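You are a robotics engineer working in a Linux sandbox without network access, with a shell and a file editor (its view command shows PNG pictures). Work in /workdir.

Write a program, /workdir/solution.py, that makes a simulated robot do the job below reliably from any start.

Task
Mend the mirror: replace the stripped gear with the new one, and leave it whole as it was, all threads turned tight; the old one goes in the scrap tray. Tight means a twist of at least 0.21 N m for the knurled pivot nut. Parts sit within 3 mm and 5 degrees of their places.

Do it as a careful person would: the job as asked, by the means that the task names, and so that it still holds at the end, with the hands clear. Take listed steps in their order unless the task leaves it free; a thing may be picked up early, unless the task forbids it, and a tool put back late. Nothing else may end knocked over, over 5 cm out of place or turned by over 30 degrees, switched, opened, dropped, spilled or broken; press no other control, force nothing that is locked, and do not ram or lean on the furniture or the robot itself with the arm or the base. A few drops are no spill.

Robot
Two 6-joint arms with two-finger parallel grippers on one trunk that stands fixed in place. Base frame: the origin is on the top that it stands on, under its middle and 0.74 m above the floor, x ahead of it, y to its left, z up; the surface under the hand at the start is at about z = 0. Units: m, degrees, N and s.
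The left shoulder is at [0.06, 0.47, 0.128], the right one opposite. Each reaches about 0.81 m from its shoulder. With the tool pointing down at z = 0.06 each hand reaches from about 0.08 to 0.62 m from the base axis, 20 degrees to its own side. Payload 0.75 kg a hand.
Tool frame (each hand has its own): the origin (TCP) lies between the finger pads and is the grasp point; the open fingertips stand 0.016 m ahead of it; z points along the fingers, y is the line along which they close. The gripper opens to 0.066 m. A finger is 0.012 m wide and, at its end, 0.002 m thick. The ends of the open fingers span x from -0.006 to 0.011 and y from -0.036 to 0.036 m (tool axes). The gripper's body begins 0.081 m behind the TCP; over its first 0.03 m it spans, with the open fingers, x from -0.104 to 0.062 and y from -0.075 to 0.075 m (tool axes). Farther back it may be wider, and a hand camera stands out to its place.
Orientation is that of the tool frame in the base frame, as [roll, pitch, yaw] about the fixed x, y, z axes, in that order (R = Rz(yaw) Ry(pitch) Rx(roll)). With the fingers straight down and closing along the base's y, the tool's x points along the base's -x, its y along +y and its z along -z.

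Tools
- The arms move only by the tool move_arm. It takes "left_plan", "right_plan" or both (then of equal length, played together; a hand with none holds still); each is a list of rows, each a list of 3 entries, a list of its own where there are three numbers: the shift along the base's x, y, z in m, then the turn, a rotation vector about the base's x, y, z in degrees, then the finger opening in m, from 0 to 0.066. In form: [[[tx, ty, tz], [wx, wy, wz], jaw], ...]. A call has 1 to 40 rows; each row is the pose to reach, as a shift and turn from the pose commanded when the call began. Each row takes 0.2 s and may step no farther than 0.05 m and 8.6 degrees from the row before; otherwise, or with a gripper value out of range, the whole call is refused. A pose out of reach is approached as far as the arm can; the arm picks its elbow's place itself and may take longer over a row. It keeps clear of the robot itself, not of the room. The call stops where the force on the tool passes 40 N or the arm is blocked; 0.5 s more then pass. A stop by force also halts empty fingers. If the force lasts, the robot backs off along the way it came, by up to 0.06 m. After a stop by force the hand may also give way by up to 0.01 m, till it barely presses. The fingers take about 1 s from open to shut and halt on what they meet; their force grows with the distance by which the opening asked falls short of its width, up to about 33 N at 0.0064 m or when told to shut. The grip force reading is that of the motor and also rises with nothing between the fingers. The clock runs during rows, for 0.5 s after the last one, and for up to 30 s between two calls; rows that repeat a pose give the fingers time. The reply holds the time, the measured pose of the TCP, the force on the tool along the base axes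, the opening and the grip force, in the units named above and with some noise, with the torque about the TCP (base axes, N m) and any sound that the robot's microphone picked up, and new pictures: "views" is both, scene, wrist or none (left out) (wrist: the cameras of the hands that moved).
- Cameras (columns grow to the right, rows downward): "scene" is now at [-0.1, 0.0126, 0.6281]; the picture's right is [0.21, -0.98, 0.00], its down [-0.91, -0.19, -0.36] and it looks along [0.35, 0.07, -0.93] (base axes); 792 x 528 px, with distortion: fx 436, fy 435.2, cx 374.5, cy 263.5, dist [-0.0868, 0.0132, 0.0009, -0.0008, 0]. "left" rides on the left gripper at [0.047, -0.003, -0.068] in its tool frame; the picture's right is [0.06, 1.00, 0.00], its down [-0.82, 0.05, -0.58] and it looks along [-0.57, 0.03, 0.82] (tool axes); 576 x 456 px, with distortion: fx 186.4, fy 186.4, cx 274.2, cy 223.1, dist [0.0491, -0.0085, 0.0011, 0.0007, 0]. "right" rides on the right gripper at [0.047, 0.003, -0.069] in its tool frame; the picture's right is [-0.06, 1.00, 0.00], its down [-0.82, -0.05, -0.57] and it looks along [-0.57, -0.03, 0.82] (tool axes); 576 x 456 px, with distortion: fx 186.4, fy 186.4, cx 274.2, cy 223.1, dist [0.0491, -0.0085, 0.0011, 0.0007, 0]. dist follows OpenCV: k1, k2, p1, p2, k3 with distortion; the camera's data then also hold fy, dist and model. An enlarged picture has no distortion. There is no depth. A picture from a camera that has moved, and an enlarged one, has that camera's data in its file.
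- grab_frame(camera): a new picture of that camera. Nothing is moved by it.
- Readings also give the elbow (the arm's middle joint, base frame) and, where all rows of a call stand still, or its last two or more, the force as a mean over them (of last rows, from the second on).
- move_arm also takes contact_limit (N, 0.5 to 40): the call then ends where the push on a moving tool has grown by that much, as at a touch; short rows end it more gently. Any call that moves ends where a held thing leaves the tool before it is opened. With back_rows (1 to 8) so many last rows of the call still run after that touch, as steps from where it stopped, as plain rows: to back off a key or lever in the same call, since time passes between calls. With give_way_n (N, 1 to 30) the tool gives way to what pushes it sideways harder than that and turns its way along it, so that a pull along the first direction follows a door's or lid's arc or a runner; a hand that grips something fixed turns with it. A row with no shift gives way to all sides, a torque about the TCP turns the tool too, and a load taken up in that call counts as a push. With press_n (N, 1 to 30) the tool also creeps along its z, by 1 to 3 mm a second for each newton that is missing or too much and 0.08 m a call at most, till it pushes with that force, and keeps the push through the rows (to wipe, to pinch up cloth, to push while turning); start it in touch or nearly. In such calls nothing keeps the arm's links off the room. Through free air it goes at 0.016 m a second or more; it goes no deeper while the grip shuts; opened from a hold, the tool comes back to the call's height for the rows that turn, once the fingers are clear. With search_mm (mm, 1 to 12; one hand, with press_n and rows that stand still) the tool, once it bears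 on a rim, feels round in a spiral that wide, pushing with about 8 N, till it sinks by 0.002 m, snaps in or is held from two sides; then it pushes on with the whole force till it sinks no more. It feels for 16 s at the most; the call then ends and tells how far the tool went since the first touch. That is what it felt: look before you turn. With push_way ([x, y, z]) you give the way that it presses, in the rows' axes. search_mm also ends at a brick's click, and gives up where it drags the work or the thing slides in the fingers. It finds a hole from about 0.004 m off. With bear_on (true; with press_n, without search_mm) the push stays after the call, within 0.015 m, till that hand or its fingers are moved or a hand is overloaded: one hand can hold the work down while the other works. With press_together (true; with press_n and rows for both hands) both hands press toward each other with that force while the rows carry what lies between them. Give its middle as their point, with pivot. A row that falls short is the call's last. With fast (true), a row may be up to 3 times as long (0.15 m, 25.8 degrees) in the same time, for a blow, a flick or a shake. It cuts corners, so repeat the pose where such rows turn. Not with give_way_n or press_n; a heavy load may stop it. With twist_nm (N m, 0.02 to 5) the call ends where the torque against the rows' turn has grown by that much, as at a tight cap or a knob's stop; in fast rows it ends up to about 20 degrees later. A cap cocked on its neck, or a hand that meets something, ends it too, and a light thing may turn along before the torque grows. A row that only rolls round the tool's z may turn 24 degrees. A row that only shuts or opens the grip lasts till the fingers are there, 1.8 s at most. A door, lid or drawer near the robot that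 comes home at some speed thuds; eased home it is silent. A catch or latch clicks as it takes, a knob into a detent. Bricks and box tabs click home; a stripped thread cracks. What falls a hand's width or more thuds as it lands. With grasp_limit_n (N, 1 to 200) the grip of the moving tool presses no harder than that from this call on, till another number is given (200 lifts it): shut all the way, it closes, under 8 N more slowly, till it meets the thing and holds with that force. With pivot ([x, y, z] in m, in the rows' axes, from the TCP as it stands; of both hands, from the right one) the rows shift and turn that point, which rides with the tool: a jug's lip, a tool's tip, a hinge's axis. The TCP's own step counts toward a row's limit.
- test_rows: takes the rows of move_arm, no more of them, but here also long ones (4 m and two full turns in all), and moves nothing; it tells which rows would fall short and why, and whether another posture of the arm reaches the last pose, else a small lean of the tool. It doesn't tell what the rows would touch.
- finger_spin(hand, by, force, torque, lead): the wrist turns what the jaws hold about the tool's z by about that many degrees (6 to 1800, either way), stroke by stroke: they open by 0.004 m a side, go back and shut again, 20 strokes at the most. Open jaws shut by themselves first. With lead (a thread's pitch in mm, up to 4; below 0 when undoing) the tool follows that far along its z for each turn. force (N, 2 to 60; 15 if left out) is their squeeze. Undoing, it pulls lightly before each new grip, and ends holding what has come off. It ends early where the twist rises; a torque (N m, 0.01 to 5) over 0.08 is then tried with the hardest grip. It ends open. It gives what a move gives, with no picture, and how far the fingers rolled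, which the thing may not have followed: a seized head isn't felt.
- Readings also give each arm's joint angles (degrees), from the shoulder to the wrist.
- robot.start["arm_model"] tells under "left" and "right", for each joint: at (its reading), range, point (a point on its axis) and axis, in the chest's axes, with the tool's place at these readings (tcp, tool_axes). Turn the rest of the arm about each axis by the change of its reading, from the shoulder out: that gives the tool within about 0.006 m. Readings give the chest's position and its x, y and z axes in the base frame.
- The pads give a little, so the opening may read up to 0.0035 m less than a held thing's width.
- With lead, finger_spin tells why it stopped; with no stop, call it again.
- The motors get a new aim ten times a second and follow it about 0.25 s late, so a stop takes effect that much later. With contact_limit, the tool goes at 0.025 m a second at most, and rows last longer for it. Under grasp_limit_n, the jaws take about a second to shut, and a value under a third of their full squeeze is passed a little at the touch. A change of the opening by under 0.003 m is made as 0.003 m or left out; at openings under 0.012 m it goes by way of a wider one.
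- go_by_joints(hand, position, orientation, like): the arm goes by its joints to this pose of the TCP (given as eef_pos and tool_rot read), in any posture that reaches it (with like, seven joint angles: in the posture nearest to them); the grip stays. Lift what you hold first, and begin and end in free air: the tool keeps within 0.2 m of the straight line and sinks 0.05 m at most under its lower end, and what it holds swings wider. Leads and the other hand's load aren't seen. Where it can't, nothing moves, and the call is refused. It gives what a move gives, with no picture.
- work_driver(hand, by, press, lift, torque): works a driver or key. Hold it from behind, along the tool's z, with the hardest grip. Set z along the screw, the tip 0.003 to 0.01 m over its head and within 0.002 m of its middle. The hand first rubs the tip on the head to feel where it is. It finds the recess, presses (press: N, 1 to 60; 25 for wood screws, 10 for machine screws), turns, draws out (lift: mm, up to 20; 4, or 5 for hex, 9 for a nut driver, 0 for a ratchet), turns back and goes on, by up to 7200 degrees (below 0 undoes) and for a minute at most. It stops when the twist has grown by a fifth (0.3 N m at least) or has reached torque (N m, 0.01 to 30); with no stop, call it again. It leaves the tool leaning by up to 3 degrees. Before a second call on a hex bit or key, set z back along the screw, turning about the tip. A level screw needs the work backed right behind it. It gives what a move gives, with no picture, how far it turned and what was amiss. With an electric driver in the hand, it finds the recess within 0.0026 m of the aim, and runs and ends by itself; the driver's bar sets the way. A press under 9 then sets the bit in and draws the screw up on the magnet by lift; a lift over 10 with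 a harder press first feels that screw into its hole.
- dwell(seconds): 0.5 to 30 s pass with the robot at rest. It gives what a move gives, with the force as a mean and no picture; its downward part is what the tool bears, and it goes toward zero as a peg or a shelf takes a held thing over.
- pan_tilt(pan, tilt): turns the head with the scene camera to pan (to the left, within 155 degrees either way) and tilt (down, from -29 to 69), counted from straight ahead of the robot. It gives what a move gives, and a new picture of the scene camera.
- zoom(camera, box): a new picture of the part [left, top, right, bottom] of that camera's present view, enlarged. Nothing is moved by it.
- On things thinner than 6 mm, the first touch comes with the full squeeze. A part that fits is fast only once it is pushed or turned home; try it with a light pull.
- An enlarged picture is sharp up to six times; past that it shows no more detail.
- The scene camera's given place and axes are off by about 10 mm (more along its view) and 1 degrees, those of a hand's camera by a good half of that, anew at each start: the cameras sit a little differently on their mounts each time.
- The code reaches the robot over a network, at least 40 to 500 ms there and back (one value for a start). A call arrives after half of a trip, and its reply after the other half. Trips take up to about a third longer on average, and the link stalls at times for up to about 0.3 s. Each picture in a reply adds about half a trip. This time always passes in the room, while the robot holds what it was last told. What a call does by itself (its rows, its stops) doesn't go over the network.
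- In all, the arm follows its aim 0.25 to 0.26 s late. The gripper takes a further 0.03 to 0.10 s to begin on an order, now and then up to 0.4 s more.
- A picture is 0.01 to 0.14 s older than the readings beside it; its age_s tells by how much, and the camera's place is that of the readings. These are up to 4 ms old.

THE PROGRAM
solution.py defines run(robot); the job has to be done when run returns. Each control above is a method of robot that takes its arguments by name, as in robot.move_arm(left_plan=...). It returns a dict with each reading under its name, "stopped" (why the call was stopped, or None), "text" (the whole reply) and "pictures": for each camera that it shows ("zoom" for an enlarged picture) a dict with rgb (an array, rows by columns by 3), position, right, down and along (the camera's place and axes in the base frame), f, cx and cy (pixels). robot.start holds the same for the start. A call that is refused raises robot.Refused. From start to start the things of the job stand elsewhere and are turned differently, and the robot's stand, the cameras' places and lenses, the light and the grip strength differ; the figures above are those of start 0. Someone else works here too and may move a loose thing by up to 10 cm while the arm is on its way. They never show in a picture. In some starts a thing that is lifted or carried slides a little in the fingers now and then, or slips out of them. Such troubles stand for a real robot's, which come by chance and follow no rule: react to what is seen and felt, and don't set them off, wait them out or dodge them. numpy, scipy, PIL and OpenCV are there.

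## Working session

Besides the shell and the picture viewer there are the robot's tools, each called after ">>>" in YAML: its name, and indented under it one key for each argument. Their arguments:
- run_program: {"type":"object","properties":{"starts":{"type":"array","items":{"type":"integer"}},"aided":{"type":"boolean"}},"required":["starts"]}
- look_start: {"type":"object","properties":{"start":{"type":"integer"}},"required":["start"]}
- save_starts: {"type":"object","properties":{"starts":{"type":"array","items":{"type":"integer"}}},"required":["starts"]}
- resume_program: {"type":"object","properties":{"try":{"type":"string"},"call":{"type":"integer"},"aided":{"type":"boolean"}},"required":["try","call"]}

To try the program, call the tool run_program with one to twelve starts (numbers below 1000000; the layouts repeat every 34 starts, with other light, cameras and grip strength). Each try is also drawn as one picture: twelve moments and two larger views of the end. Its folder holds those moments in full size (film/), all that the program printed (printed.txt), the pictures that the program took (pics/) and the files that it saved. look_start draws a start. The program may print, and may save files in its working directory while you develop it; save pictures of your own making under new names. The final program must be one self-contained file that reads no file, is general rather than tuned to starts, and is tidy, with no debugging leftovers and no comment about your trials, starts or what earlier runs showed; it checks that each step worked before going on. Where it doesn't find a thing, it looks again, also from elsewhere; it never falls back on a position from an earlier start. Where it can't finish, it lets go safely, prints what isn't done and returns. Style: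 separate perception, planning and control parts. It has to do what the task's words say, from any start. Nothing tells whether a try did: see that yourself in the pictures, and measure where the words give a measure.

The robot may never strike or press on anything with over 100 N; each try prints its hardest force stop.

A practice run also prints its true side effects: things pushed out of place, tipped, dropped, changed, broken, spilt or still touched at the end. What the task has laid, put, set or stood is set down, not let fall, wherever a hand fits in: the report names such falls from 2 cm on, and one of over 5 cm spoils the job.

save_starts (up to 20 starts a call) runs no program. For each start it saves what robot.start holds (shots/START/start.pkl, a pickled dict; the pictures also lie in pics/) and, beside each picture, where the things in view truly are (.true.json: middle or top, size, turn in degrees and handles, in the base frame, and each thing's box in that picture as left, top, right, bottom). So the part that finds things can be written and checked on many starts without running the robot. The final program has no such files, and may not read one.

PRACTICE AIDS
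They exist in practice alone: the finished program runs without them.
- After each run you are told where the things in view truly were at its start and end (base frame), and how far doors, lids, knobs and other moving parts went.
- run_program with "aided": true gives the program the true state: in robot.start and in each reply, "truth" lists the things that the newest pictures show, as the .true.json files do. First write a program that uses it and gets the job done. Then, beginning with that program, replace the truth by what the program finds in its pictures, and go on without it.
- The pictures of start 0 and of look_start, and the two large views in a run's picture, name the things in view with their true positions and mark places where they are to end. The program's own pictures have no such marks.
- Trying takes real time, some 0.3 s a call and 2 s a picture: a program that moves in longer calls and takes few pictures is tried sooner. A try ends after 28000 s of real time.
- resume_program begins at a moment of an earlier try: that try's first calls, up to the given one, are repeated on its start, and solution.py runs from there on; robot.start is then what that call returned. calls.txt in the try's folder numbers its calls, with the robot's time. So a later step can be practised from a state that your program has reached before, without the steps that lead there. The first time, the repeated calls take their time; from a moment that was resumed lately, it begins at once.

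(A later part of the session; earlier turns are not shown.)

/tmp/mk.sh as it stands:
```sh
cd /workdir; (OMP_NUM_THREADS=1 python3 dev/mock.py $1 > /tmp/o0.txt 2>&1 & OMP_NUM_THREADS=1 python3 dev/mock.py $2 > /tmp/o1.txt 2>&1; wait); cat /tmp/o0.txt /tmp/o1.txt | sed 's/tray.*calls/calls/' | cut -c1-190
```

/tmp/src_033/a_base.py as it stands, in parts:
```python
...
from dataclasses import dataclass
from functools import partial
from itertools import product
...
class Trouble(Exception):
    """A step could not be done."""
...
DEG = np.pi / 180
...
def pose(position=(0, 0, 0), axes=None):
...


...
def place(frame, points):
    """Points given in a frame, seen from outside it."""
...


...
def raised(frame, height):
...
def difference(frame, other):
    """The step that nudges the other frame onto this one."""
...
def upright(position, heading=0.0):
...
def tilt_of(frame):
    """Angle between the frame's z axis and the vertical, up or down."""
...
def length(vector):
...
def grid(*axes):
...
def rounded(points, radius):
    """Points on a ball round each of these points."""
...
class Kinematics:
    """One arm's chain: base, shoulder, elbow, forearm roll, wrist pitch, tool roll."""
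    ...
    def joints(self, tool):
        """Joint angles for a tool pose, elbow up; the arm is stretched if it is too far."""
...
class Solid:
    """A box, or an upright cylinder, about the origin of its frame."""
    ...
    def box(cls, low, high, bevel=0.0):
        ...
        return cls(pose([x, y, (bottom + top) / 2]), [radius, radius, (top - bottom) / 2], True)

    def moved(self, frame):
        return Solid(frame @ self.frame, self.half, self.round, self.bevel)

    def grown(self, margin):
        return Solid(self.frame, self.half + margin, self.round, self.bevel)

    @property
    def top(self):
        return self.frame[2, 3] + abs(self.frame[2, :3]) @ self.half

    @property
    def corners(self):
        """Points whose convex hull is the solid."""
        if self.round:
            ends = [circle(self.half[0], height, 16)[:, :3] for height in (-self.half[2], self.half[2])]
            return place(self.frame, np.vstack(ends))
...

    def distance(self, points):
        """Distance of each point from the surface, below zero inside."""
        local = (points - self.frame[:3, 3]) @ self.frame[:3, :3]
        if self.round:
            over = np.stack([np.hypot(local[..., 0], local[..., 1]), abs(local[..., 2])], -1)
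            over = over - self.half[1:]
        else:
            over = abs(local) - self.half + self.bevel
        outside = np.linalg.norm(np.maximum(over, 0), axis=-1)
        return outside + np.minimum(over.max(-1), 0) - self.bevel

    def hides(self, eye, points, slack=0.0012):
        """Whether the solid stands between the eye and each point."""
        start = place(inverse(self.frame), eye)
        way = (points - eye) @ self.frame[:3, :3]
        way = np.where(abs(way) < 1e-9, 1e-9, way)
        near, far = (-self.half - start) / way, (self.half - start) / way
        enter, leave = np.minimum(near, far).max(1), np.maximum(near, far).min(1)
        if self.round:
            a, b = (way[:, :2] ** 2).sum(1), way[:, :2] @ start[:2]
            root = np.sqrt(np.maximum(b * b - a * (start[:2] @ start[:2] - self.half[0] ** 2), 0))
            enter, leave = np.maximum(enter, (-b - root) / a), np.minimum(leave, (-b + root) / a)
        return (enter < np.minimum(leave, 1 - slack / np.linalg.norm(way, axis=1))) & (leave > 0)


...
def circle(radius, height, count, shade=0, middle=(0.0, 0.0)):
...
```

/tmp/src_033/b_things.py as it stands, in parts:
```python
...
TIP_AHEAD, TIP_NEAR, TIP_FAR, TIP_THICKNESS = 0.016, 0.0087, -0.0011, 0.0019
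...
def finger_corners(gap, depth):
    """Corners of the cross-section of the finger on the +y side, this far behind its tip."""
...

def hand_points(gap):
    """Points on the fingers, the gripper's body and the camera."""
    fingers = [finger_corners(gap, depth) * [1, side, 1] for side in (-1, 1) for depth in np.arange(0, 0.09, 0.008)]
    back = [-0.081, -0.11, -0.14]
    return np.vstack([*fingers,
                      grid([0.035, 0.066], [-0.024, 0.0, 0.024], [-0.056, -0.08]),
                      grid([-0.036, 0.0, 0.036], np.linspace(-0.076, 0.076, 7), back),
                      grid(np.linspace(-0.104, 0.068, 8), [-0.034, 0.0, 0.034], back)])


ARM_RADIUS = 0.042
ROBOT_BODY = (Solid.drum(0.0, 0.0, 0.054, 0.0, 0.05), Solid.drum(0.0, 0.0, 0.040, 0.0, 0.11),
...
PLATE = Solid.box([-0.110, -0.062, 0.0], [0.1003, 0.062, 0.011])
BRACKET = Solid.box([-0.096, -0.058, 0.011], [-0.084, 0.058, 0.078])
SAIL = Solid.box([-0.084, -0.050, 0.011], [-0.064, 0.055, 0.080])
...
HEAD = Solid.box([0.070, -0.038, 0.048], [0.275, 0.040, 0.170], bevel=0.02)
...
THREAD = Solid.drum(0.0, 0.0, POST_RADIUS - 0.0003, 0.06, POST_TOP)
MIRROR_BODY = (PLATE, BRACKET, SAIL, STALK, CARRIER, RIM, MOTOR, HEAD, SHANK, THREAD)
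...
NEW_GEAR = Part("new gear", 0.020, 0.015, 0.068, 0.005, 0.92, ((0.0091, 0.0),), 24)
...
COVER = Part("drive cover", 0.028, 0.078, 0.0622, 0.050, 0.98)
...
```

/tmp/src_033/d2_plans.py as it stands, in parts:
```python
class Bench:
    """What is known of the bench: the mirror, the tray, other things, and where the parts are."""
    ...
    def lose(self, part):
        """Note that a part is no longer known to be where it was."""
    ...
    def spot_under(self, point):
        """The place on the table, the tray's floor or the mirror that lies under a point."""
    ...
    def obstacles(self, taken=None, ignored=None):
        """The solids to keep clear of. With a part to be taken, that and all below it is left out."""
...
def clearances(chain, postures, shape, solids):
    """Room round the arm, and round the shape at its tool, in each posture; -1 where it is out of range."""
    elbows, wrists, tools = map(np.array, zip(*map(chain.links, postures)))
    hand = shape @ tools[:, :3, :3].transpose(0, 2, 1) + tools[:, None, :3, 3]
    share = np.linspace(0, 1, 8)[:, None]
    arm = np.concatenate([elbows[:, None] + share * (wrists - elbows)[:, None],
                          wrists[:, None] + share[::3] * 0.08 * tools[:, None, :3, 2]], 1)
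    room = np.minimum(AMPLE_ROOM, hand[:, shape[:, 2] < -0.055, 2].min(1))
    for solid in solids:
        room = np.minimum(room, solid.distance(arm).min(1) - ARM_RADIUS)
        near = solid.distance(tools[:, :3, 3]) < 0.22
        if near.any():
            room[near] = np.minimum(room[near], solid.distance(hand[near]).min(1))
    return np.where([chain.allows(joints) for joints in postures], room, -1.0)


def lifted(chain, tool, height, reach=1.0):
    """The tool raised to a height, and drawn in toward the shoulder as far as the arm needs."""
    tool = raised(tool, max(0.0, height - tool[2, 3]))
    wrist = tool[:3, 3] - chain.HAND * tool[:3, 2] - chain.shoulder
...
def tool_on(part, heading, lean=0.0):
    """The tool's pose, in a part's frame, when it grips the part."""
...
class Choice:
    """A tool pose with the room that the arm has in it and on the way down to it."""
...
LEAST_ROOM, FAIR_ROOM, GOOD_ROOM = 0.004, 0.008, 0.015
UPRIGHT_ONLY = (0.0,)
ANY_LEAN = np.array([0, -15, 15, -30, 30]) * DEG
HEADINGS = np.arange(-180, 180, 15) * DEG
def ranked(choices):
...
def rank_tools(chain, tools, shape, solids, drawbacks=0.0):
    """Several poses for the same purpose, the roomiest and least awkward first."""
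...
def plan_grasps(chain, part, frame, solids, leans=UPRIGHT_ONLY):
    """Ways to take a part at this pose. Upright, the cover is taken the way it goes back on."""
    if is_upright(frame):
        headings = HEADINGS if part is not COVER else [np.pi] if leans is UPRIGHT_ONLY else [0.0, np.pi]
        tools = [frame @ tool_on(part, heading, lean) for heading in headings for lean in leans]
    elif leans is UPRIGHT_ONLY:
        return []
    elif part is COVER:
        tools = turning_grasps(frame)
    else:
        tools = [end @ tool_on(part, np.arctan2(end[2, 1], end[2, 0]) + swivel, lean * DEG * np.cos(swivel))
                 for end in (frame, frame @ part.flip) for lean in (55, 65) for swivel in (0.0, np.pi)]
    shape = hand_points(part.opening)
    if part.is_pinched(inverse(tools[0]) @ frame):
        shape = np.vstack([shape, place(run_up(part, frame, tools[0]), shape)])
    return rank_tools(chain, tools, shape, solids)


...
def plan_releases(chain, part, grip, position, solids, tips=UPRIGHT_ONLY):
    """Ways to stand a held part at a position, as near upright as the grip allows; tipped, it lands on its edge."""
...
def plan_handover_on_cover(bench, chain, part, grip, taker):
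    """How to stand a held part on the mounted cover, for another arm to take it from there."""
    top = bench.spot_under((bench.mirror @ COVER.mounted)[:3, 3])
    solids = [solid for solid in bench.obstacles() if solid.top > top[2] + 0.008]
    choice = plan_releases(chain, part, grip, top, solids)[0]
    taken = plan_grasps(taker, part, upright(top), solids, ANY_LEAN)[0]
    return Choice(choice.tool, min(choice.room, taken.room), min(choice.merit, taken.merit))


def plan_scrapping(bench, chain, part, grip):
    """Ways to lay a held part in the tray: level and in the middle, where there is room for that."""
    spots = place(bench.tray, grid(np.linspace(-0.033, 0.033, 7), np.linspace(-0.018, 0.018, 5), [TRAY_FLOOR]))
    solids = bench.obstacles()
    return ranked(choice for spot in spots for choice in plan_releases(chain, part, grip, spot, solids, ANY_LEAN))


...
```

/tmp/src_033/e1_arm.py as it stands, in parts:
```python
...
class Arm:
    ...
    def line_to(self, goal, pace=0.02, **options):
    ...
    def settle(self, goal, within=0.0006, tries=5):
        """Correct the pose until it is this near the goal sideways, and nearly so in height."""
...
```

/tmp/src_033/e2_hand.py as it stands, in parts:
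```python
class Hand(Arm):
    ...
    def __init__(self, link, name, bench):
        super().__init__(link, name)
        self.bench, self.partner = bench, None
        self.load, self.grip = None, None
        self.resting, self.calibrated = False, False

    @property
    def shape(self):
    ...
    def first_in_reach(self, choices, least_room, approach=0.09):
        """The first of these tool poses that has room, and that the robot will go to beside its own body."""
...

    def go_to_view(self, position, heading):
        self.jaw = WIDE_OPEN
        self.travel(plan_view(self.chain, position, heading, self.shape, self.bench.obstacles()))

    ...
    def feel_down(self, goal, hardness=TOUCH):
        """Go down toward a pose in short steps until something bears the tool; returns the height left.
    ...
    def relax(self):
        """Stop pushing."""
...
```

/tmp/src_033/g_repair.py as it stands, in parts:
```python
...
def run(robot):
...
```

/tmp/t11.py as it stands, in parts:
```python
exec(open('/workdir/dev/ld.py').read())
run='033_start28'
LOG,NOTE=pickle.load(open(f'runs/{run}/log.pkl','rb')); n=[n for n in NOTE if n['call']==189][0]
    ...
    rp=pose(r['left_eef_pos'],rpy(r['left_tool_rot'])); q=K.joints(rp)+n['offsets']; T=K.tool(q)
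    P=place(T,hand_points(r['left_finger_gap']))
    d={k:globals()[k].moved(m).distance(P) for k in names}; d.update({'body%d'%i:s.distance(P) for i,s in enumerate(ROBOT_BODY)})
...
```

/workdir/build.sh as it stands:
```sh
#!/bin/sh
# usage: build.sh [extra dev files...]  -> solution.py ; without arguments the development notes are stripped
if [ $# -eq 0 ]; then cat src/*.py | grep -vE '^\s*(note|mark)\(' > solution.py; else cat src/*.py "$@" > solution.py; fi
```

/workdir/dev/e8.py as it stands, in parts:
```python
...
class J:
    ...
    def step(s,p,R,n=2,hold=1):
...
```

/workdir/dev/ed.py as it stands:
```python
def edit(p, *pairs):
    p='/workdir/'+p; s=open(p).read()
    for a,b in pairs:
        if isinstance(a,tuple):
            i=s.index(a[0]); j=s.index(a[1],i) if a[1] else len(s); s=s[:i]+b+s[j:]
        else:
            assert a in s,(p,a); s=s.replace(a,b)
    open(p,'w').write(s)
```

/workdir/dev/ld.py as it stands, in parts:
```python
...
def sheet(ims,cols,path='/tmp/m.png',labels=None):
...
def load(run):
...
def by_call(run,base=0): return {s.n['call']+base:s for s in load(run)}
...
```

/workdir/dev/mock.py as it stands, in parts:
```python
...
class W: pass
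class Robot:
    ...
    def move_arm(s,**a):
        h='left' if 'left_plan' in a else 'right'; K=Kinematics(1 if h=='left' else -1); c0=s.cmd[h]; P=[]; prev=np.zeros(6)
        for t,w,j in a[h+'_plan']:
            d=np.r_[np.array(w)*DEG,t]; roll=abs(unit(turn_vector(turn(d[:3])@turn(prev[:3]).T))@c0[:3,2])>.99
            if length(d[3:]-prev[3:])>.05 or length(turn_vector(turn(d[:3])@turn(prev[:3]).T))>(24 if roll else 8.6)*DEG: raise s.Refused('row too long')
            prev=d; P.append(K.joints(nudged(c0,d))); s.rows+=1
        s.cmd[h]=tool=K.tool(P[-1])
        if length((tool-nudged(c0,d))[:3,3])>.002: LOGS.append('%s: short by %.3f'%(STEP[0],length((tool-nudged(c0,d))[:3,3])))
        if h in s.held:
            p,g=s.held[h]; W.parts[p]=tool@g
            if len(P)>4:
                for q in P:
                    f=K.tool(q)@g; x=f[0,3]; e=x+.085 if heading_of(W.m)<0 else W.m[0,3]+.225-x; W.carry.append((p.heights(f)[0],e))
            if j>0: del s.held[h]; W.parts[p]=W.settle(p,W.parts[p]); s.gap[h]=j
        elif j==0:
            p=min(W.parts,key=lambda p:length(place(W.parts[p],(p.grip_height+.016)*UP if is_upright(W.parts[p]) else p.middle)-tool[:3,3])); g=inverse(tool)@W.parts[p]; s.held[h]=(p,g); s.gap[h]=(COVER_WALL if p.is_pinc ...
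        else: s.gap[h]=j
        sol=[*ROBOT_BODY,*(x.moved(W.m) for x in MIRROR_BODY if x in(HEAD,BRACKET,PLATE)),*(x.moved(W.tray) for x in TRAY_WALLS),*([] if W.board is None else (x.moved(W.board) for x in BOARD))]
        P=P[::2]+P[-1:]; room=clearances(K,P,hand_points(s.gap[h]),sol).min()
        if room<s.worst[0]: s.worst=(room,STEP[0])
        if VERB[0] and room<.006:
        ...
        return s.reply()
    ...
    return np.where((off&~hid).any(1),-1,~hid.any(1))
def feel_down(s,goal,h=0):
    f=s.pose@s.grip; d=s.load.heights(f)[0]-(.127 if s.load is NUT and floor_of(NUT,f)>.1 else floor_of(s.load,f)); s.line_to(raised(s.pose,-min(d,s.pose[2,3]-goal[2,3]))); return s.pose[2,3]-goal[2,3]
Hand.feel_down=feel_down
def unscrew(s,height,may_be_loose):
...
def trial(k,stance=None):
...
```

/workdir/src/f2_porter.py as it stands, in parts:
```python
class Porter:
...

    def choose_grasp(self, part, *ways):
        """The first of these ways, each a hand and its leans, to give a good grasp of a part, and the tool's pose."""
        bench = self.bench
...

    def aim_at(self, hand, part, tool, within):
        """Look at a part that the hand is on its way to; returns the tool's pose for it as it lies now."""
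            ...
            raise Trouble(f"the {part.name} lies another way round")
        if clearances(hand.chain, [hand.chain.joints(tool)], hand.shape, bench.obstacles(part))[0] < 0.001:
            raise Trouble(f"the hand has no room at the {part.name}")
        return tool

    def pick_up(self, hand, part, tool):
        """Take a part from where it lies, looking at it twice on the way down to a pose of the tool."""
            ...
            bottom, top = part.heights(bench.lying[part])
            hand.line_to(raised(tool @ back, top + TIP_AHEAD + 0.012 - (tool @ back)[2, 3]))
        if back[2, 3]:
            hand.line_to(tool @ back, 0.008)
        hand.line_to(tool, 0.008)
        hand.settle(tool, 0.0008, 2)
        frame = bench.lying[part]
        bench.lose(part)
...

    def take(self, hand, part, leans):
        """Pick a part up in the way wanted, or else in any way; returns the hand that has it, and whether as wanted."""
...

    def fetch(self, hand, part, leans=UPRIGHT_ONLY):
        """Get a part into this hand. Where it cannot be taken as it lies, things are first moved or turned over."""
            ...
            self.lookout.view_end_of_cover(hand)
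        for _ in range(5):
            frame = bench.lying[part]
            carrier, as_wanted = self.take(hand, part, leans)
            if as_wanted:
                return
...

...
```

```bash
cd /workdir && cat > /tmp/t14.py <<'E'
__name__='x'
exec(open('/workdir/dev/mock.py').read())
def dense(gap):
    F=[]
    for side in(-1,1):
        for depth in np.arange(0,.097,.003):
            c=finger_corners(gap,depth); 
            F+= [(c[a]+s*(c[b]-c[a]))*[1,side,1] for a,b in((0,1),(1,3),(3,2),(2,0)) for s in np.arange(0,1,.2)]
    return np.vstack([F,hand_points(gap),grid(np.linspace(-.104,.068,30),np.linspace(-.034,.034,12),[-.081]),grid(np.linspace(-.036,.036,12),np.linspace(-.076,.076,25),[-.081])])
m=upright([.135,.2,0],-np.pi/2); g=upright([.099,.347,0]) if sys.argv[1]=='28' else upright([.034,.33,0])
b=Bench(); b.mirror=m; b.mounted=[]; b.lying[NEW_GEAR]=g; K=Kinematics(1); sol=b.obstacles(NEW_GEAR)
for name,shape in (('open',hand_points(.058)),('both',np.vstack([hand_points(.058),hand_points(.04)])),('dense both',np.vstack([dense(.058),dense(.04)]))):
  for up in (0,.004):
    tools=[raised(g@tool_on(NEW_GEAR,h*DEG,l*DEG),up) for h in range(-180,180,15) for l in (0,8,-8,15,-15,23,-23,30,-30)]
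    C=sorted(rank_tools(K,tools,shape,sol),key=lambda c:-c.room)
    print(name,up,['%.1f t%.0f %s'%(c.room*1e3,np.degrees(tilt_of(c.tool)),np.degrees(K.joints(c.tool))[[3,4,5]].round().tolist()) for c in C[:5]])
E
python /tmp/t14.py 28; python /tmp/t14.py 29
```

```text
open 0 ['4.7 t8 [2.0, 53.0, 13.0]', '3.5 t8 [0.0, 53.0, 2.0]', '0.8 t15 [1.0, 58.0, 1.0]', '0.4 t15 [4.0, 57.0, 10.0]', '-0.4 t8 [-2.0, 53.0, -9.0]']
open 0.004 ['5.5 t8 [0.0, 55.0, 2.0]', '4.7 t8 [2.0, 54.0, 13.0]', '0.8 t15 [1.0, 59.0, 1.0]', '0.4 t15 [4.0, 59.0, 10.0]', '-0.4 t8 [-2.0, 55.0, -9.0]']
both 0 ['4.7 t8 [2.0, 53.0, 13.0]', '3.4 t8 [0.0, 53.0, 2.0]', '0.4 t15 [4.0, 57.0, 10.0]', '-0.4 t8 [-2.0, 53.0, -9.0]', '-2.2 t8 [4.0, 53.0, 23.0]']
both 0.004 ['5.5 t8 [0.0, 55.0, 2.0]', '4.7 t8 [2.0, 54.0, 13.0]', '0.4 t15 [4.0, 59.0, 10.0]', '-0.3 t15 [1.0, 59.0, 1.0]', '-0.4 t8 [-2.0, 55.0, -9.0]']
dense both 0 ['4.7 t8 [2.0, 53.0, 13.0]', '2.4 t8 [0.0, 53.0, 2.0]', '-0.4 t15 [4.0, 57.0, 10.0]', '-2.9 t8 [4.0, 53.0, 23.0]', '-3.0 t0 [0.0, 49.0, 3.0]']
dense both 0.004 ['4.7 t8 [2.0, 54.0, 13.0]', '4.1 t8 [0.0, 55.0, 2.0]', '0.4 t15 [4.0, 59.0, 10.0]', '-1.7 t8 [4.0, 54.0, 24.0]', '-2.0 t8 [-2.0, 55.0, -9.0]']
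open 0 ['11.3 t8 [3.0, 52.0, 14.0]', '11.1 t30 [11.0, 67.0, 13.0]', '7.1 t30 [15.0, 65.0, -161.0]', '6.4 t30 [11.0, 67.0, -167.0]', '6.3 t30 [15.0, 65.0, 19.0]']
open 0.004 ['11.5 t8 [3.0, 54.0, 14.0]', '11.1 t30 [11.0, 68.0, 13.0]', '7.9 t30 [15.0, 66.0, -161.0]', '7.5 t15 [4.0, 58.0, 11.0]', '7.4 t8 [-6.0, 53.0, -30.0]']
both 0 ['11.3 t8 [3.0, 52.0, 14.0]', '11.1 t30 [11.0, 67.0, 13.0]', '7.1 t30 [15.0, 65.0, -161.0]', '6.4 t30 [11.0, 67.0, -167.0]', '6.3 t30 [15.0, 65.0, 19.0]']
both 0.004 ['11.5 t8 [3.0, 54.0, 14.0]', '11.1 t30 [11.0, 68.0, 13.0]', '7.9 t30 [15.0, 66.0, -161.0]', '7.5 t15 [4.0, 58.0, 11.0]', '7.4 t8 [-6.0, 53.0, -30.0]']
dense both 0 ['11.0 t30 [11.0, 67.0, 13.0]', '7.0 t30 [15.0, 65.0, -161.0]', '6.3 t30 [11.0, 67.0, -167.0]', '6.2 t30 [15.0, 65.0, 19.0]', '5.9 t8 [-6.0, 52.0, -30.0]']
dense both 0.004 ['11.0 t30 [11.0, 68.0, 13.0]', '7.5 t30 [15.0, 66.0, -161.0]', '7.0 t8 [-6.0, 53.0, -30.0]', '6.5 t23 [14.0, 62.0, -157.0]', '6.4 t30 [11.0, 68.0, -167.0]']
```

```bash
cd /workdir && ls runs/033_start28/film; python - <<'E'
import glob,json,cv2,numpy as np
exec(open('/workdir/dev/ld.py').read())
S=by_call('033_start28'); print(sorted(S)[25:40])
f=sorted(glob.glob('runs/033_start28/pics/*scene.png')); print(f)
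ims=[]
for x in f[:8]:
    im=cv2.imread(x)[:,:,::-1]; ims.append(im.copy())
sheet(ims,3,labels=[x.split('/')[-1] for x in f[:8]])
E
```

```text
00_0s.png
01_31s.png
02_63s.png
03_105s.png
04_153s.png
05_208s.png
06_312s.png
07_422s.png
08_550s.png
09_648s.png
10_763s.png
11_887s.png
[187, 189, 196, 200, 212, 214, 220, 222, 260, 261, 263, 265, 270, 272, 300]
['runs/033_start28/pics/000_scene.png', 'runs/033_start28/pics/013_scene.png', 'runs/033_start28/pics/024_scene.png', 'runs/033_start28/pics/035_scene.png', 'runs/033_start28/pics/128_scene.png', 'runs/033_start28/pics/151_scene.png', 'runs/033_start28/pics/176_scene.png', 'runs/033_start28/pics/201_scene.png', 'runs/033_start28/pics/230_scene.png', 'runs/033_start28/pics/537_scene.png']
```

```bash
cd /workdir && python - <<'E'
s=open('/tmp/t11.py').read()
d=open('/tmp/t14.py').read(); d=d[d.index('def dense'):d.index('m=upright')]
s=s.replace("run='033_start28'",d+"run='033_start28'").replace("hand_points(r[","dense(r[")
open('/tmp/t11b.py','w').write(s)
E
python /tmp/t11b.py; python dev/show.py 033_start28 0 191-194 | cut -c1-200; python - <<'E'
import pickle
LOG,NOTE=pickle.load(open('/workdir/runs/033_start28/log.pkl','rb'))
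for c in (190,191,192,193,194): print(c,LOG[c-1][2]['left_contact_force'],LOG[c-1][2]['left_ft_torque'])
E
```

```text
offsets [ 1.0994  0.6595 -0.7542  2.8101  1.8895 -0.5848] gear [0.0992 0.3494 0.0018] mirror [0.1406 0.2045 0.001 ]
186 [0.104  0.3454 0.1111] tilt 15 [-71. -29. 142.   1.  82.   2.] [('body9', np.float64(21.2), [0.066, 0.0, -0.056], [-0.189, -0.053, 0.18]), ('BRACKET', np.float64(42.2), [-0.004, -0.031, 0.007], [-0.13, -0.068, 0.101])] [1.1, -2.6, -1.0]
188 [0.1026 0.3429 0.0453] tilt 15 [-72. -20. 150.   0.  65.   1.] [('BRACKET', np.float64(6.3), [-0.023, -0.035, -0.044], [-0.096, -0.064, 0.08]), ('SAIL', np.float64(16.9), [-0.025, -0.036, -0.05], [-0.093, -0.063, 0.085])] [2.2, -5.4, -1.2]
190 [0.1022 0.3432 0.0451] tilt 15 [-72. -20. 150.   0.  65.   2.] [('BRACKET', np.float64(6.9), [-0.023, -0.035, -0.044], [-0.097, -0.065, 0.08]), ('SAIL', np.float64(17.6), [-0.026, -0.036, -0.053], [-0.091, -0.064, 0.088])] [-0.4, 0.2, 1.3]
191 [0.1017 0.3441 0.0268] tilt 15 [-72. -16. 152.   1.  60.   2.] [('SAIL', np.float64(5.7), [-0.074, 0.034, -0.081], [-0.06, 0.018, 0.084]), ('BRACKET', np.float64(5.9), [-0.03, -0.037, -0.064], [-0.085, -0.064, 0.079])] [-0.6, -2.5, -2.8]
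192 [0.1019 0.3434 0.0259] tilt 15 [-72. -16. 152.   1.  59.   2.] [('SAIL', np.float64(5.4), [-0.068, 0.034, -0.081], [-0.065, 0.016, 0.085]), ('BRACKET', np.float64(5.7), [-0.03, -0.037, -0.064], [-0.085, -0.064, 0.079])] [-2.5, 8.3, 7.8]
193 [0.1022 0.3431 0.0246] tilt 14 [-72. -16. 152.   1.  59.   2.] [('SAIL', np.float64(4.8), [-0.068, 0.034, -0.081], [-0.066, 0.017, 0.085]), ('BRACKET', np.float64(5.4), [-0.03, -0.037, -0.065], [-0.085, -0.063, 0.079])] [-6.4, 26.3, 23.2]
194 [0.0922 0.34   0.024 ] tilt 14 [-74. -16. 152.  -1.  58.   0.] [('BRACKET', np.float64(3.5), [-0.032, 0.028, -0.068], [-0.099, -0.009, 0.08]), ('SAIL', np.float64(3.6), [-0.068, 0.034, -0.081], [-0.064, 0.009, 0.084])] [-16.5, 6.6, 9.8]
195 [0.0918 0.3393 0.0486] tilt 14 [-75. -21. 150.  -1.  65.  -1.] [('BRACKET', np.float64(8.0), [-0.021, -0.025, -0.04], [-0.098, -0.065, 0.081]), ('body9', np.float64(18.1), [0.066, 0.0, -0.056], [-0.183, -0.065, 0.116])] [-0.9, 5.0, -2.0]
191 t349.8 5 d [  0.2   0.3 -22.9] [ 0.1 -0.2  0.1] p [ 92.  338.7  24.7] F [-0.6, -2.5, -2.8] T -0.03 g 0.0582 0.0 roll -2.3  stopped in row 5 (left hand): the force 
192 t351.3 3 d [ 0.3 -2.2 -3.3] [-0.5 -0.4  0.2] p [ 92.2 338.   23.8] F [-2.5, 8.3, 7.8] T -0.02 g 0.0582 0.0 roll -2.6  
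193 t352.8 3 d [-0.2  0.3 -1.3] [ 0.1 -0.   0.2] p [ 92.6 337.7  22.6] F [-6.4, 26.3, 23.2] T 0.06 g 0.0582 0.0 roll -2.6  
194 t354.9 1 d [0. 0. 0.] [0. 0. 0.] p [ 82.5 334.9  22.2] F [-16.5, 6.6, 9.8] T 0.26 g 0.0391 33.2 roll -1.0 {'grasp_limit_n': 200} 
190 [-0.4, 0.2, 1.3] [0.14, 0.06, 0.0]
191 [-0.6, -2.5, -2.8] [-0.23, -0.17, -0.03]
192 [-2.5, 8.3, 7.8] [-1.24, -0.33, -0.02]
193 [-6.4, 26.3, 23.2] [-6.37, -1.55, 0.06]
194 [-16.5, 6.6, 9.8] [-2.27, -0.77, 0.26]
```

```bash
cd /workdir && cat > /tmp/e.py <<'E'
exec(open('dev/ed.py').read())
edit('src/a_base.py',
(("""    @property
    def corners(self):""","""    def distance(self, points):"""),
'''    @cached_property
    def core(self):
        """Points whose convex hull, grown by the bevel, is the solid."""
        if self.round:
            ends = [circle(self.half[0], height, 16)[:, :3] for height in (-self.half[2], self.half[2])]
            return place(self.frame, np.vstack(ends))
        return place(self.frame, grid(*np.c_[self.bevel - self.half, self.half - self.bevel]))

    @property
    def corners(self):
        """Points whose convex hull is the solid."""
        return rounded(self.core, self.bevel) if self.bevel else self.core

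    def edge_points(self, spacing):
        """Points along the edges of a box."""
        points = grid(*(np.linspace(-half, half, 2 + int(2 * half / spacing)) for half in self.half))
        return place(self.frame, points[np.isclose(abs(points), self.half).sum(1) >= 2])

'''),
("from functools import partial","from functools import cached_property, partial"))
edit('src/b_things.py',
(("def hand_points(gap):","ARM_RADIUS = 0.042"),
'''# The gripper's body, the bracket across it, and the camera.
HAND_BODY = (Solid.box([-0.036, -0.076, -0.14], [0.036, 0.076, -0.081]),
             Solid.box([-0.106, -0.034, -0.14], [0.068, 0.034, -0.081]),
             Solid.box([0.035, -0.024, -0.081], [0.066, 0.024, -0.056]))
HAND_EDGES = np.vstack([block.edge_points(0.016) for block in HAND_BODY])


def hand_points(*gaps):
    """Points on the hand's body, and on its fingers at these openings."""
    sections = [finger_corners(gap, depth) * [1, side, 1]
                for gap, side, depth in product(gaps, (-1, 1), np.arange(0, 0.09, 0.008))]
    return np.vstack([*sections, HAND_EDGES[HAND_EDGES[:, 2] > -0.135]])


'''))
edit('src/d2_plans.py',
("""            room[near] = np.minimum(room[near], solid.distance(hand[near]).min(1))
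""","""            room[near] = np.minimum(room[near], solid.distance(hand[near]).min(1))
    peaks = np.vstack([np.c_[solid.core, np.full(len(solid.core), solid.bevel)] for solid in solids])
    peaks = peaks[peaks[:, 2] > 0.02]
    in_tool = (peaks[:, :3] - tools[:, None, :3, 3]) @ tools[:, :3, :3]
    for block in HAND_BODY:
        room = np.minimum(room, (block.distance(in_tool) - peaks[:, 3]).min(1))
"""),
("ANY_LEAN = np.array([0, -15, 15, -30, 30]) * DEG","ANY_LEAN = np.array([0, -8, 8, -16, 16, -24, 24, -30, 30]) * DEG"),
("""    shape = hand_points(part.opening)
    if part.is_pinched""","""    shape = hand_points(part.opening, 2 * part.radius)
    if part.is_pinched"""),
(('''    top = bench.spot_under((bench.mirror @ COVER.mounted)[:3, 3])''','''def plan_scrapping'''),
'''    top = COVER.seat + COVER.height
    solids, choices = [solid for solid in bench.obstacles() if solid.top > top + 0.008], []
    for along in (0.0, 0.009, 0.018):
        spot = bench.spot_under(place(bench.mirror @ COVER.mounted, [along, 0, 0]))
        given = plan_releases(chain, part, grip, spot, solids)[0]
        taken = plan_grasps(taker, part, upright(spot), solids, ANY_LEAN)[0]
        choices.append(Choice(given.tool, min(given.room, taken.room), min(given.merit, taken.merit) - 0.1 * along))
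    return ranked(choices)[0]


'''))
E
python /tmp/e.py; cat > /tmp/p.py <<'E'
__name__='x'
exec(open('/workdir/dev/mock.py').read())
import cProfile,pstats
print(len(hand_points(.05)))
cProfile.run('trial(int(sys.argv[1]))','/tmp/prof'); pstats.Stats('/tmp/prof').sort_stats('cumtime').print_stats(22)
E
OMP_NUM_THREADS=1 timeout 550 python /tmp/p.py 23 | cut -c1-150 | grep -v "^$" | head -32
```

```text
210
23 OK  [0.15 0.11] tray [0.29 0.09] gear [0.02 0.1 ] calls 180 rows 1140 room -0 put on the new gea stroke 220 risk 8.0 edge 85 103s 
Fri Jan  1 22:50:37 2027    /tmp/prof
         22718908 function calls (22718744 primitive calls) in 102.559 seconds
   Ordered by: cumulative time
   List reduced from 472 to 22 due to restriction <22>
   ncalls  tottime  percall  cumtime  percall filename:lineno(function)
        1    0.000    0.000  102.560  102.560 {built-in method builtins.exec}
        1    0.000    0.000  102.560  102.560 <string>:1(<module>)
        1    0.000    0.000  102.560  102.560 <string>:98(trial)
        1    0.000    0.000  102.558  102.558 /workdir/src/g_repair.py:124(carry_out)
       13    0.000    0.000  102.558    7.889 /workdir/src/g_repair.py:101(attempt)
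     3140    3.313    0.001   88.446    0.028 /workdir/src/d2_plans.py:85(clearances)
      612    0.382    0.001   78.742    0.129 /workdir/src/d2_plans.py:180(rank_tools)
   262721   18.881    0.000   75.248    0.000 /workdir/src/a_base.py:235(distance)
        6    0.000    0.000   75.224   12.537 /workdir/src/f2_porter.py:41(park)
        6    0.000    0.000   70.659   11.776 /workdir/src/f2_porter.py:23(choose_parking)
        7    0.024    0.003   66.725    9.532 /workdir/src/d2_plans.py:285(plan_parking)
        1    0.000    0.000   54.944   54.944 /workdir/src/g_repair.py:65(scrap)
  1168629   53.232    0.000   53.232    0.000 {method 'reduce' of 'numpy.ufunc' objects}
        6    0.000    0.000   49.569    8.262 /workdir/src/f2_porter.py:110(fetch)
      445    0.293    0.001   48.471    0.109 /workdir/src/d2_plans.py:256(plan_releases)
   264212    0.117    0.000   36.962    0.000 {method 'max' of 'numpy.ndarray' objects}
        5    0.000    0.000   35.637    7.127 /workdir/src/g_repair.py:48(remove)
      167    0.051    0.000   32.043    0.192 /workdir/src/d2_plans.py:221(plan_grasps)
       51    0.001    0.000   19.280    0.378 /workdir/src/e2_hand.py:37(way_to)
       51    0.041    0.001   19.255    0.378 /workdir/src/d2_plans.py:132(route)
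```

```bash
cd /workdir && cat > /tmp/e.py <<'E'
exec(open('dev/ed.py').read())
edit('src/a_base.py',
(("""        local = (points - self.frame[:3, 3]) @ self.frame[:3, :3]
""","""    def hides("""),
'''        x, y, z = np.tensordot(self.frame[:3, :3], points - self.frame[:3, 3], (0, -1))
        if self.round:
            over = [np.sqrt(x * x + y * y) - self.half[0], abs(z) - self.half[2]]
        else:
            over = [abs(along) - (half - self.bevel) for along, half in zip((x, y, z), self.half)]
        outside = np.sqrt(sum(np.maximum(along, 0) ** 2 for along in over))
        return outside + np.minimum(np.max(over, 0), 0) - self.bevel

'''))
edit('src/f2_porter.py',
(("    def choose_grasp(self","    def aim_at("),
'''    def choose_grasp(self, part, ways):
        """The first of these ways, each a hand, its leans and the room wanted, to give a grasp of a part."""
        bench = self.bench
        for hand, leans, least_room in ways:
            hand.jaw = part.opening
            grasps = plan_grasps(hand.chain, part, bench.lying[part], bench.obstacles(part), leans)
            tool = hand.first_in_reach([grasp for grasp in grasps if not hand.was_balked_at(grasp.tool)], least_room)
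            if tool is not None:
                return hand, leans, tool
        bench.lose(part)
        raise Trouble(f"no hand can get at the {part.name}")

'''),
("""        if clearances(hand.chain, [hand.chain.joints(tool)], hand.shape, bench.obstacles(part))[0] < 0.001:
""","""        if hand.room_at(tool, part) < 0.001:
"""),
("""            hand.line_to(raised(tool @ back, top + TIP_AHEAD + 0.012 - (tool @ back)[2, 3]))
        if back[2, 3]:
            hand.line_to(tool @ back, 0.008)
        hand.line_to(tool, 0.008)
        hand.settle(tool, 0.0008, 2)
""","""            hand.approach(raised(tool @ back, top + TIP_AHEAD + 0.012 - (tool @ back)[2, 3]), tool, 0.02)
        if back[2, 3]:
            hand.approach(tool @ back, tool)
        if hand.room_at(tool, part) < FAIR_ROOM and not back[2, 3]:
            hand.approach_by_feel(tool)
        else:
            hand.approach(tool, tool)
            hand.settle(tool, 0.0008, 2)
"""),
(("    def take(self, hand, part, leans):","    def fetch("),
'''    def take(self, hand, part, leans, enough_room=FAIR_ROOM):
        """Pick a part up in the way wanted, or else in any way; returns the hand that has it, and whether as wanted."""
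        ways = [(hand, leans, enough_room)]
        for room in (FAIR_ROOM, LEAST_ROOM, 0.001):
            ways += [(hand, leans, room), (hand, ANY_LEAN, room), (hand.partner, ANY_LEAN, room)]
        carrier, its_leans, tool = self.choose_grasp(part, ways)
        self.pick_up(carrier, part, tool)
        return carrier, carrier is hand and its_leans is leans

'''),
("""        for _ in range(5):
            frame = bench.lying[part]
            carrier, as_wanted = self.take(hand, part, leans)
""","""        for enough_room in (FAIR_ROOM, *[LEAST_ROOM] * 4):
            frame = bench.lying[part]
            carrier, as_wanted = self.take(hand, part, leans, enough_room)
"""))
edit('src/e2_hand.py',
("""        self.resting, self.calibrated = False, False
""","""        self.resting, self.calibrated = False, False
        self.balked = []
"""),
("""    def go_to_view(self""",'''    def room_at(self, tool, part):
        """The room that the arm has at a grasp of a part, with the fingers open or shut on it."""
        shape = hand_points(part.opening, 2 * part.radius)
        return clearances(self.chain, [self.chain.joints(tool)], shape, self.bench.obstacles(part))[0]

    def balk(self, grasp):
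        self.balked.append(grasp)
        raise Trouble(f"the {self.name} hand is held up on its way to a part")

    def was_balked_at(self, grasp):
        steps = [difference(grasp, other) for other in self.balked]
        return any(length(step[:3]) < 7 * DEG and length(step[3:]) < 0.012 for step in steps)

    def approach(self, goal, grasp, pace=0.008):
        """Go straight to a pose on the way to a grasp."""
        if self.line_to(goal, pace):
            self.balk(grasp)

    def approach_by_feel(self, grasp):
        """Go down to a grasp in a tight place; a touch near the end is as far as the hand goes."""
        self.settle(raised(grasp, self.pose[2, 3] - grasp[2, 3]), 0.0008, 2)
        if self.feel_down(grasp) > 0.006:
            self.balk(grasp)
        self.relax()

    def go_to_view(self'''))
E
python /tmp/e.py; grep -n "ways = \[(hand" -A4 src/f2_porter.py; timeout 560 sh /tmp/mk.sh "23 28 20 21 22" "29 31 27 25 12"
```

```text
106:        ways = [(hand, leans, enough_room)]
107-        for room in (FAIR_ROOM, LEAST_ROOM, 0.001):
108-            ways += [(hand, leans, room), (hand, ANY_LEAN, room), (hand.partner, ANY_LEAN, room)]
109-        carrier, its_leans, tool = self.choose_grasp(part, ways)
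110-        self.pick_up(carrier, part, tool)
23 OK  [0.15 0.11] calls 180 rows 1140 room -0 put on the new gea stroke 220 risk 8.0 edge 85 42s 
Traceback (most recent call last):
  File "/workdir/dev/mock.py", line 111, in <module>
    for k in(range(*map(int,a.split(':'))) if ':' in a else [int(a)]): trial(k,int(st[0]) if st else None)
                                                                       ~~~~~^^^^^^^^^^^^^^^^^^^^^^^^^^^^^^
  File "/workdir/dev/mock.py", line 102, in trial
    with contextlib.redirect_stdout(o): job.carry_out()
                                        ~~~~~~~~~~~~~^^
  File "/workdir/src/g_repair.py", line 129, in carry_out
    self.attempt(step)
    ~~~~~~~~~~~~^^^^^^
  File "/workdir/src/g_repair.py", line 106, in attempt
    return step()
  File "/workdir/src/g_repair.py", line 83, in install
    self.porter.fetch(hand, part)
    ~~~~~~~~~~~~~~~~~^^^^^^^^^^^^
  File "/workdir/src/f2_porter.py", line 125, in fetch
    carrier, as_wanted = self.take(hand, part, leans, enough_room)
                         ~~~~~~~~~^^^^^^^^^^^^^^^^^^^^^^^^^^^^^^^^
  File "/workdir/src/f2_porter.py", line 110, in take
    self.pick_up(carrier, part, tool)
    ~~~~~~~~~~~~^^^^^^^^^^^^^^^^^^^^^
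  File "/workdir/src/f2_porter.py", line 94, in pick_up
    hand.approach_by_feel(tool)
    ~~~~~~~~~~~~~~~~~~~~~^^^^^^
  File "/workdir/src/e2_hand.py", line 89, in approach_by_feel
    if self.feel_down(grasp) > 0.006:
       ~~~~~~~~~~~~~~^^^^^^^
  File "/workdir/dev/mock.py", line 91, in feel_down
    f=s.pose@s.grip; d=s.load.heights(f)[0]-(.127 if s.load is NUT and floor_of(NUT,f)>.1 else floor_of(s.load,f)); s.line_to(raised(s.pose,-min(d,s.pose[2,3]-goal[2,3]))); return s.pose[2,3
                       ^^^^^^^^^^^^^^
AttributeError: 'NoneType' object has no attribute 'heights'
Traceback (most recent call last):
  File "/workdir/dev/mock.py", line 111, in <module>
    for k in(range(*map(int,a.split(':'))) if ':' in a else [int(a)]): trial(k,int(st[0]) if st else None)
                                                                       ~~~~~^^^^^^^^^^^^^^^^^^^^^^^^^^^^^^
  File "/workdir/dev/mock.py", line 102, in trial
    with contextlib.redirect_stdout(o): job.carry_out()
                                        ~~~~~~~~~~~~~^^
  File "/workdir/src/g_repair.py", line 129, in carry_out
    self.attempt(step)
    ~~~~~~~~~~~~^^^^^^
  File "/workdir/src/g_repair.py", line 106, in attempt
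    return step()
  File "/workdir/src/g_repair.py", line 71, in scrap
    self.porter.fetch(hand, OLD_GEAR, ANY_LEAN)
    ~~~~~~~~~~~~~~~~~^^^^^^^^^^^^^^^^^^^^^^^^^^
  File "/workdir/src/f2_porter.py", line 125, in fetch
    carrier, as_wanted = self.take(hand, part, leans, enough_room)
                         ~~~~~~~~~^^^^^^^^^^^^^^^^^^^^^^^^^^^^^^^^
  File "/workdir/src/f2_porter.py", line 110, in take
    self.pick_up(carrier, part, tool)
    ~~~~~~~~~~~~^^^^^^^^^^^^^^^^^^^^^
  File "/workdir/src/f2_porter.py", line 94, in pick_up
    hand.approach_by_feel(tool)
    ~~~~~~~~~~~~~~~~~~~~~^^^^^^
  File "/workdir/src/e2_hand.py", line 89, in approach_by_feel
    if self.feel_down(grasp) > 0.006:
       ~~~~~~~~~~~~~~^^^^^^^
  File "/workdir/dev/mock.py", line 91, in feel_down
    f=s.pose@s.grip; d=s.load.heights(f)[0]-(.127 if s.load is NUT and floor_of(NUT,f)>.1 else floor_of(s.load,f)); s.line_to(raised(s.pose,-min(d,s.pose[2,3]-goal[2,3]))); return s.pose[2,3
      ~~~~~~^~~~~~~
ValueError: matmul: Input operand 1 does not have enough dimensions (has 0, gufunc core with signature (n?,k),(k,m?)->(n?,m?) requires 1)
```

```bash
cd /workdir && python - <<'E'
exec(open('dev/ed.py').read())
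edit('dev/mock.py',("def feel_down(s,goal,h=0):\n","def feel_down(s,goal,h=0):\n    if s.load is None: W.info.append('FELT'); s.line_to(goal); return 0.\n"),
("for x in MIRROR_BODY if x in(HEAD,BRACKET,PLATE))","for x in MIRROR_BODY if x in(HEAD,BRACKET,SAIL,THREAD))"))
E
timeout 580 sh /tmp/mk.sh "20:26 0:6" "26:32 6:10"
```

```text
20 OK  [0.13 0.2 ] calls 166 rows 988 room -0 put on the new gea stroke 220 risk 3.1 edge 85 13s 
21 OK  [0.13 0.11] calls 166 rows 995 room -0 put on the new gea stroke 220 risk 5.7 edge 85 14s 
22 OK  [0.13 0.2 ] calls 166 rows 986 room 0 take off the strip stroke 220 risk 3.1 edge 85 14s 
23 OK  [0.15 0.11] calls 180 rows 1140 room -0 put on the new gea stroke 220 risk 8.0 edge 85 48s 
24 OK  [ 0.16 -0.1 ] calls 167 rows 1027 room -0 take off the strip stroke 220 risk 4.8 edge 89 17s 
25 OK  [ 0.13 -0.21] calls 166 rows 1024 room -0 put on the new gea stroke 220 risk 12.1 edge 53 17s 
0 OK  [0.14 0.1 ] calls 167 rows 963 room -0 put on the new gea stroke 220 risk 6.2 edge 85 9s 
1 OK  [0.14 0.1 ] calls 166 rows 1001 room 0 take off the strip stroke 220 risk 2.6 edge 105 9s 
2 OK  [0.14 0.  ] calls 180 rows 1153 room -0 put on the new gea stroke 220 risk 0.7 edge 136 39s 
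3 OK  [0.14 0.1 ] calls 166 rows 965 room -0 put on the new gea stroke 220 risk 1.9 edge 105 10s 
4 OK  [0.14 0.1 ] calls 166 rows 1028 room -0 put on the new gea stroke 220 risk 4.4 edge 105 12s 
5 OK  [ 0.16 -0.15] calls 168 rows 1097 room -0 put on the new gea stroke 220 risk 10.4 edge 90 12s 
26 OK  [0.14 0.11] calls 167 rows 1023 room -0 put on the new gea stroke 220 risk 3.7 edge 93 15s 
27 OK  [0.13 0.2 ] calls 166 rows 977 room -0 put on the new gea stroke 220 risk 2.4 edge 85 13s 
28 OK  [0.14 0.21] calls 182 rows 1114 room -0 put on the new gea stroke 220 FELT risk 5.4 edge 44 26s 
29 OK  [0.14 0.21] calls 196 rows 1233 room -0 put on the new gea stroke 220 FELT risk 18.7 edge 28 48s 
30 OK  [ 0.1  -0.15] calls 167 rows 1010 room -0 put on the new gea stroke 220 risk 10.2 edge 90 19s 
31 OK  [0.14 0.2 ] calls 180 rows 1102 room 0 take off the strip stroke 220 risk 9.5 edge 65 17s 
6 OK  [ 0.16 -0.1 ] calls 167 rows 1017 room -0 put on the new gea stroke 220 risk 6.9 edge 90 10s 
7 OK  [0.14 0.1 ] calls 166 rows 1055 room -0 put on the new gea stroke 220 risk 3.1 edge 93 19s 
8 OK  [0.14 0.1 ] calls 166 rows 1012 room -0 put on the new gea stroke 220 risk 10.3 edge 45 23s 
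9 OK  [0.14 0.1 ] calls 180 rows 1088 room -0 put on the new gea stroke 220 risk 10.2 edge 45 30s 
```

```bash
cd /workdir && timeout 580 sh /tmp/mk.sh "10:15 0s1 0s3" "15:20 5s2 5s4"
```

```text
10 OK  [ 0.12 -0.05] calls 166 rows 1004 room -0 put on the new gea stroke 190 risk 3.3 edge 83 15s 
11 OK  [ 0.22 -0.15] calls 166 rows 1021 room -0 put on the new gea stroke 220 risk 5.9 edge 85 16s 
12 OK  [0.14 0.2 ] calls 181 rows 1072 room -0 put on the new gea stroke 220 risk 5.4 edge 65 15s 
13 OK  [0.14 0.1 ] calls 167 rows 1011 room -0 put on the new gea stroke 220 risk 6.2 edge 85 10s 
14 OK  [ 0.16 -0.1 ] calls 180 rows 1097 room -0 put on the new gea stroke 220 risk 7.7 edge 21 11s 
0 OK  [0.14 0.1 ] calls 183 rows 1091 room -0 put on the new gea stroke 220 stance 1 at [-0.1  -0.13] -179 risk 7.2 edge 85 13s 
0 OK  [0.14 0.1 ] calls 196 rows 1161 room -0 put on the new gea stroke 220 stance 3 at [-0.1  -0.13] 18 risk 7.3 edge 85 17s 
15 OK  [0.14 0.  ] calls 168 rows 1034 room -0 put on the new gea stroke 220 risk 3.1 edge 105 9s 
16 OK  [ 0.22 -0.15] calls 166 rows 1002 room -0 put on the new gea stroke 220 risk 4.8 edge 85 17s 
17 OK  [ 0.16 -0.1 ] calls 166 rows 1028 room -0 put on the new gea stroke 220 risk 4.3 edge 90 13s 
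18 OK  [0.14 0.1 ] calls 181 rows 1185 room -0 put on the new gea stroke 220 risk 10.0 edge 65 40s 
19 OK  [ 0.16 -0.25] calls 167 rows 1081 room -0 put on the new gea stroke 220 risk 14.2 edge 50 16s 
5 OK  [ 0.16 -0.15] calls 184 rows 1240 room -0 put on the new gea stroke 220 stance 2 at [-0.09 -0.16] 25 risk 13.1 edge 54 16s 
5 OK  [ 0.16 -0.15] calls 214 rows 1441 room -0 put on the new gea stroke 220 stance 4 at [ 0.07 -0.18] 82 risk 15.6 edge 11 21s 
```

```bash
cd /workdir && ./build.sh dev/rec.py; rm -rf /tmp/src_034; cp -r src /tmp/src_034
```

```text
(no output)
```

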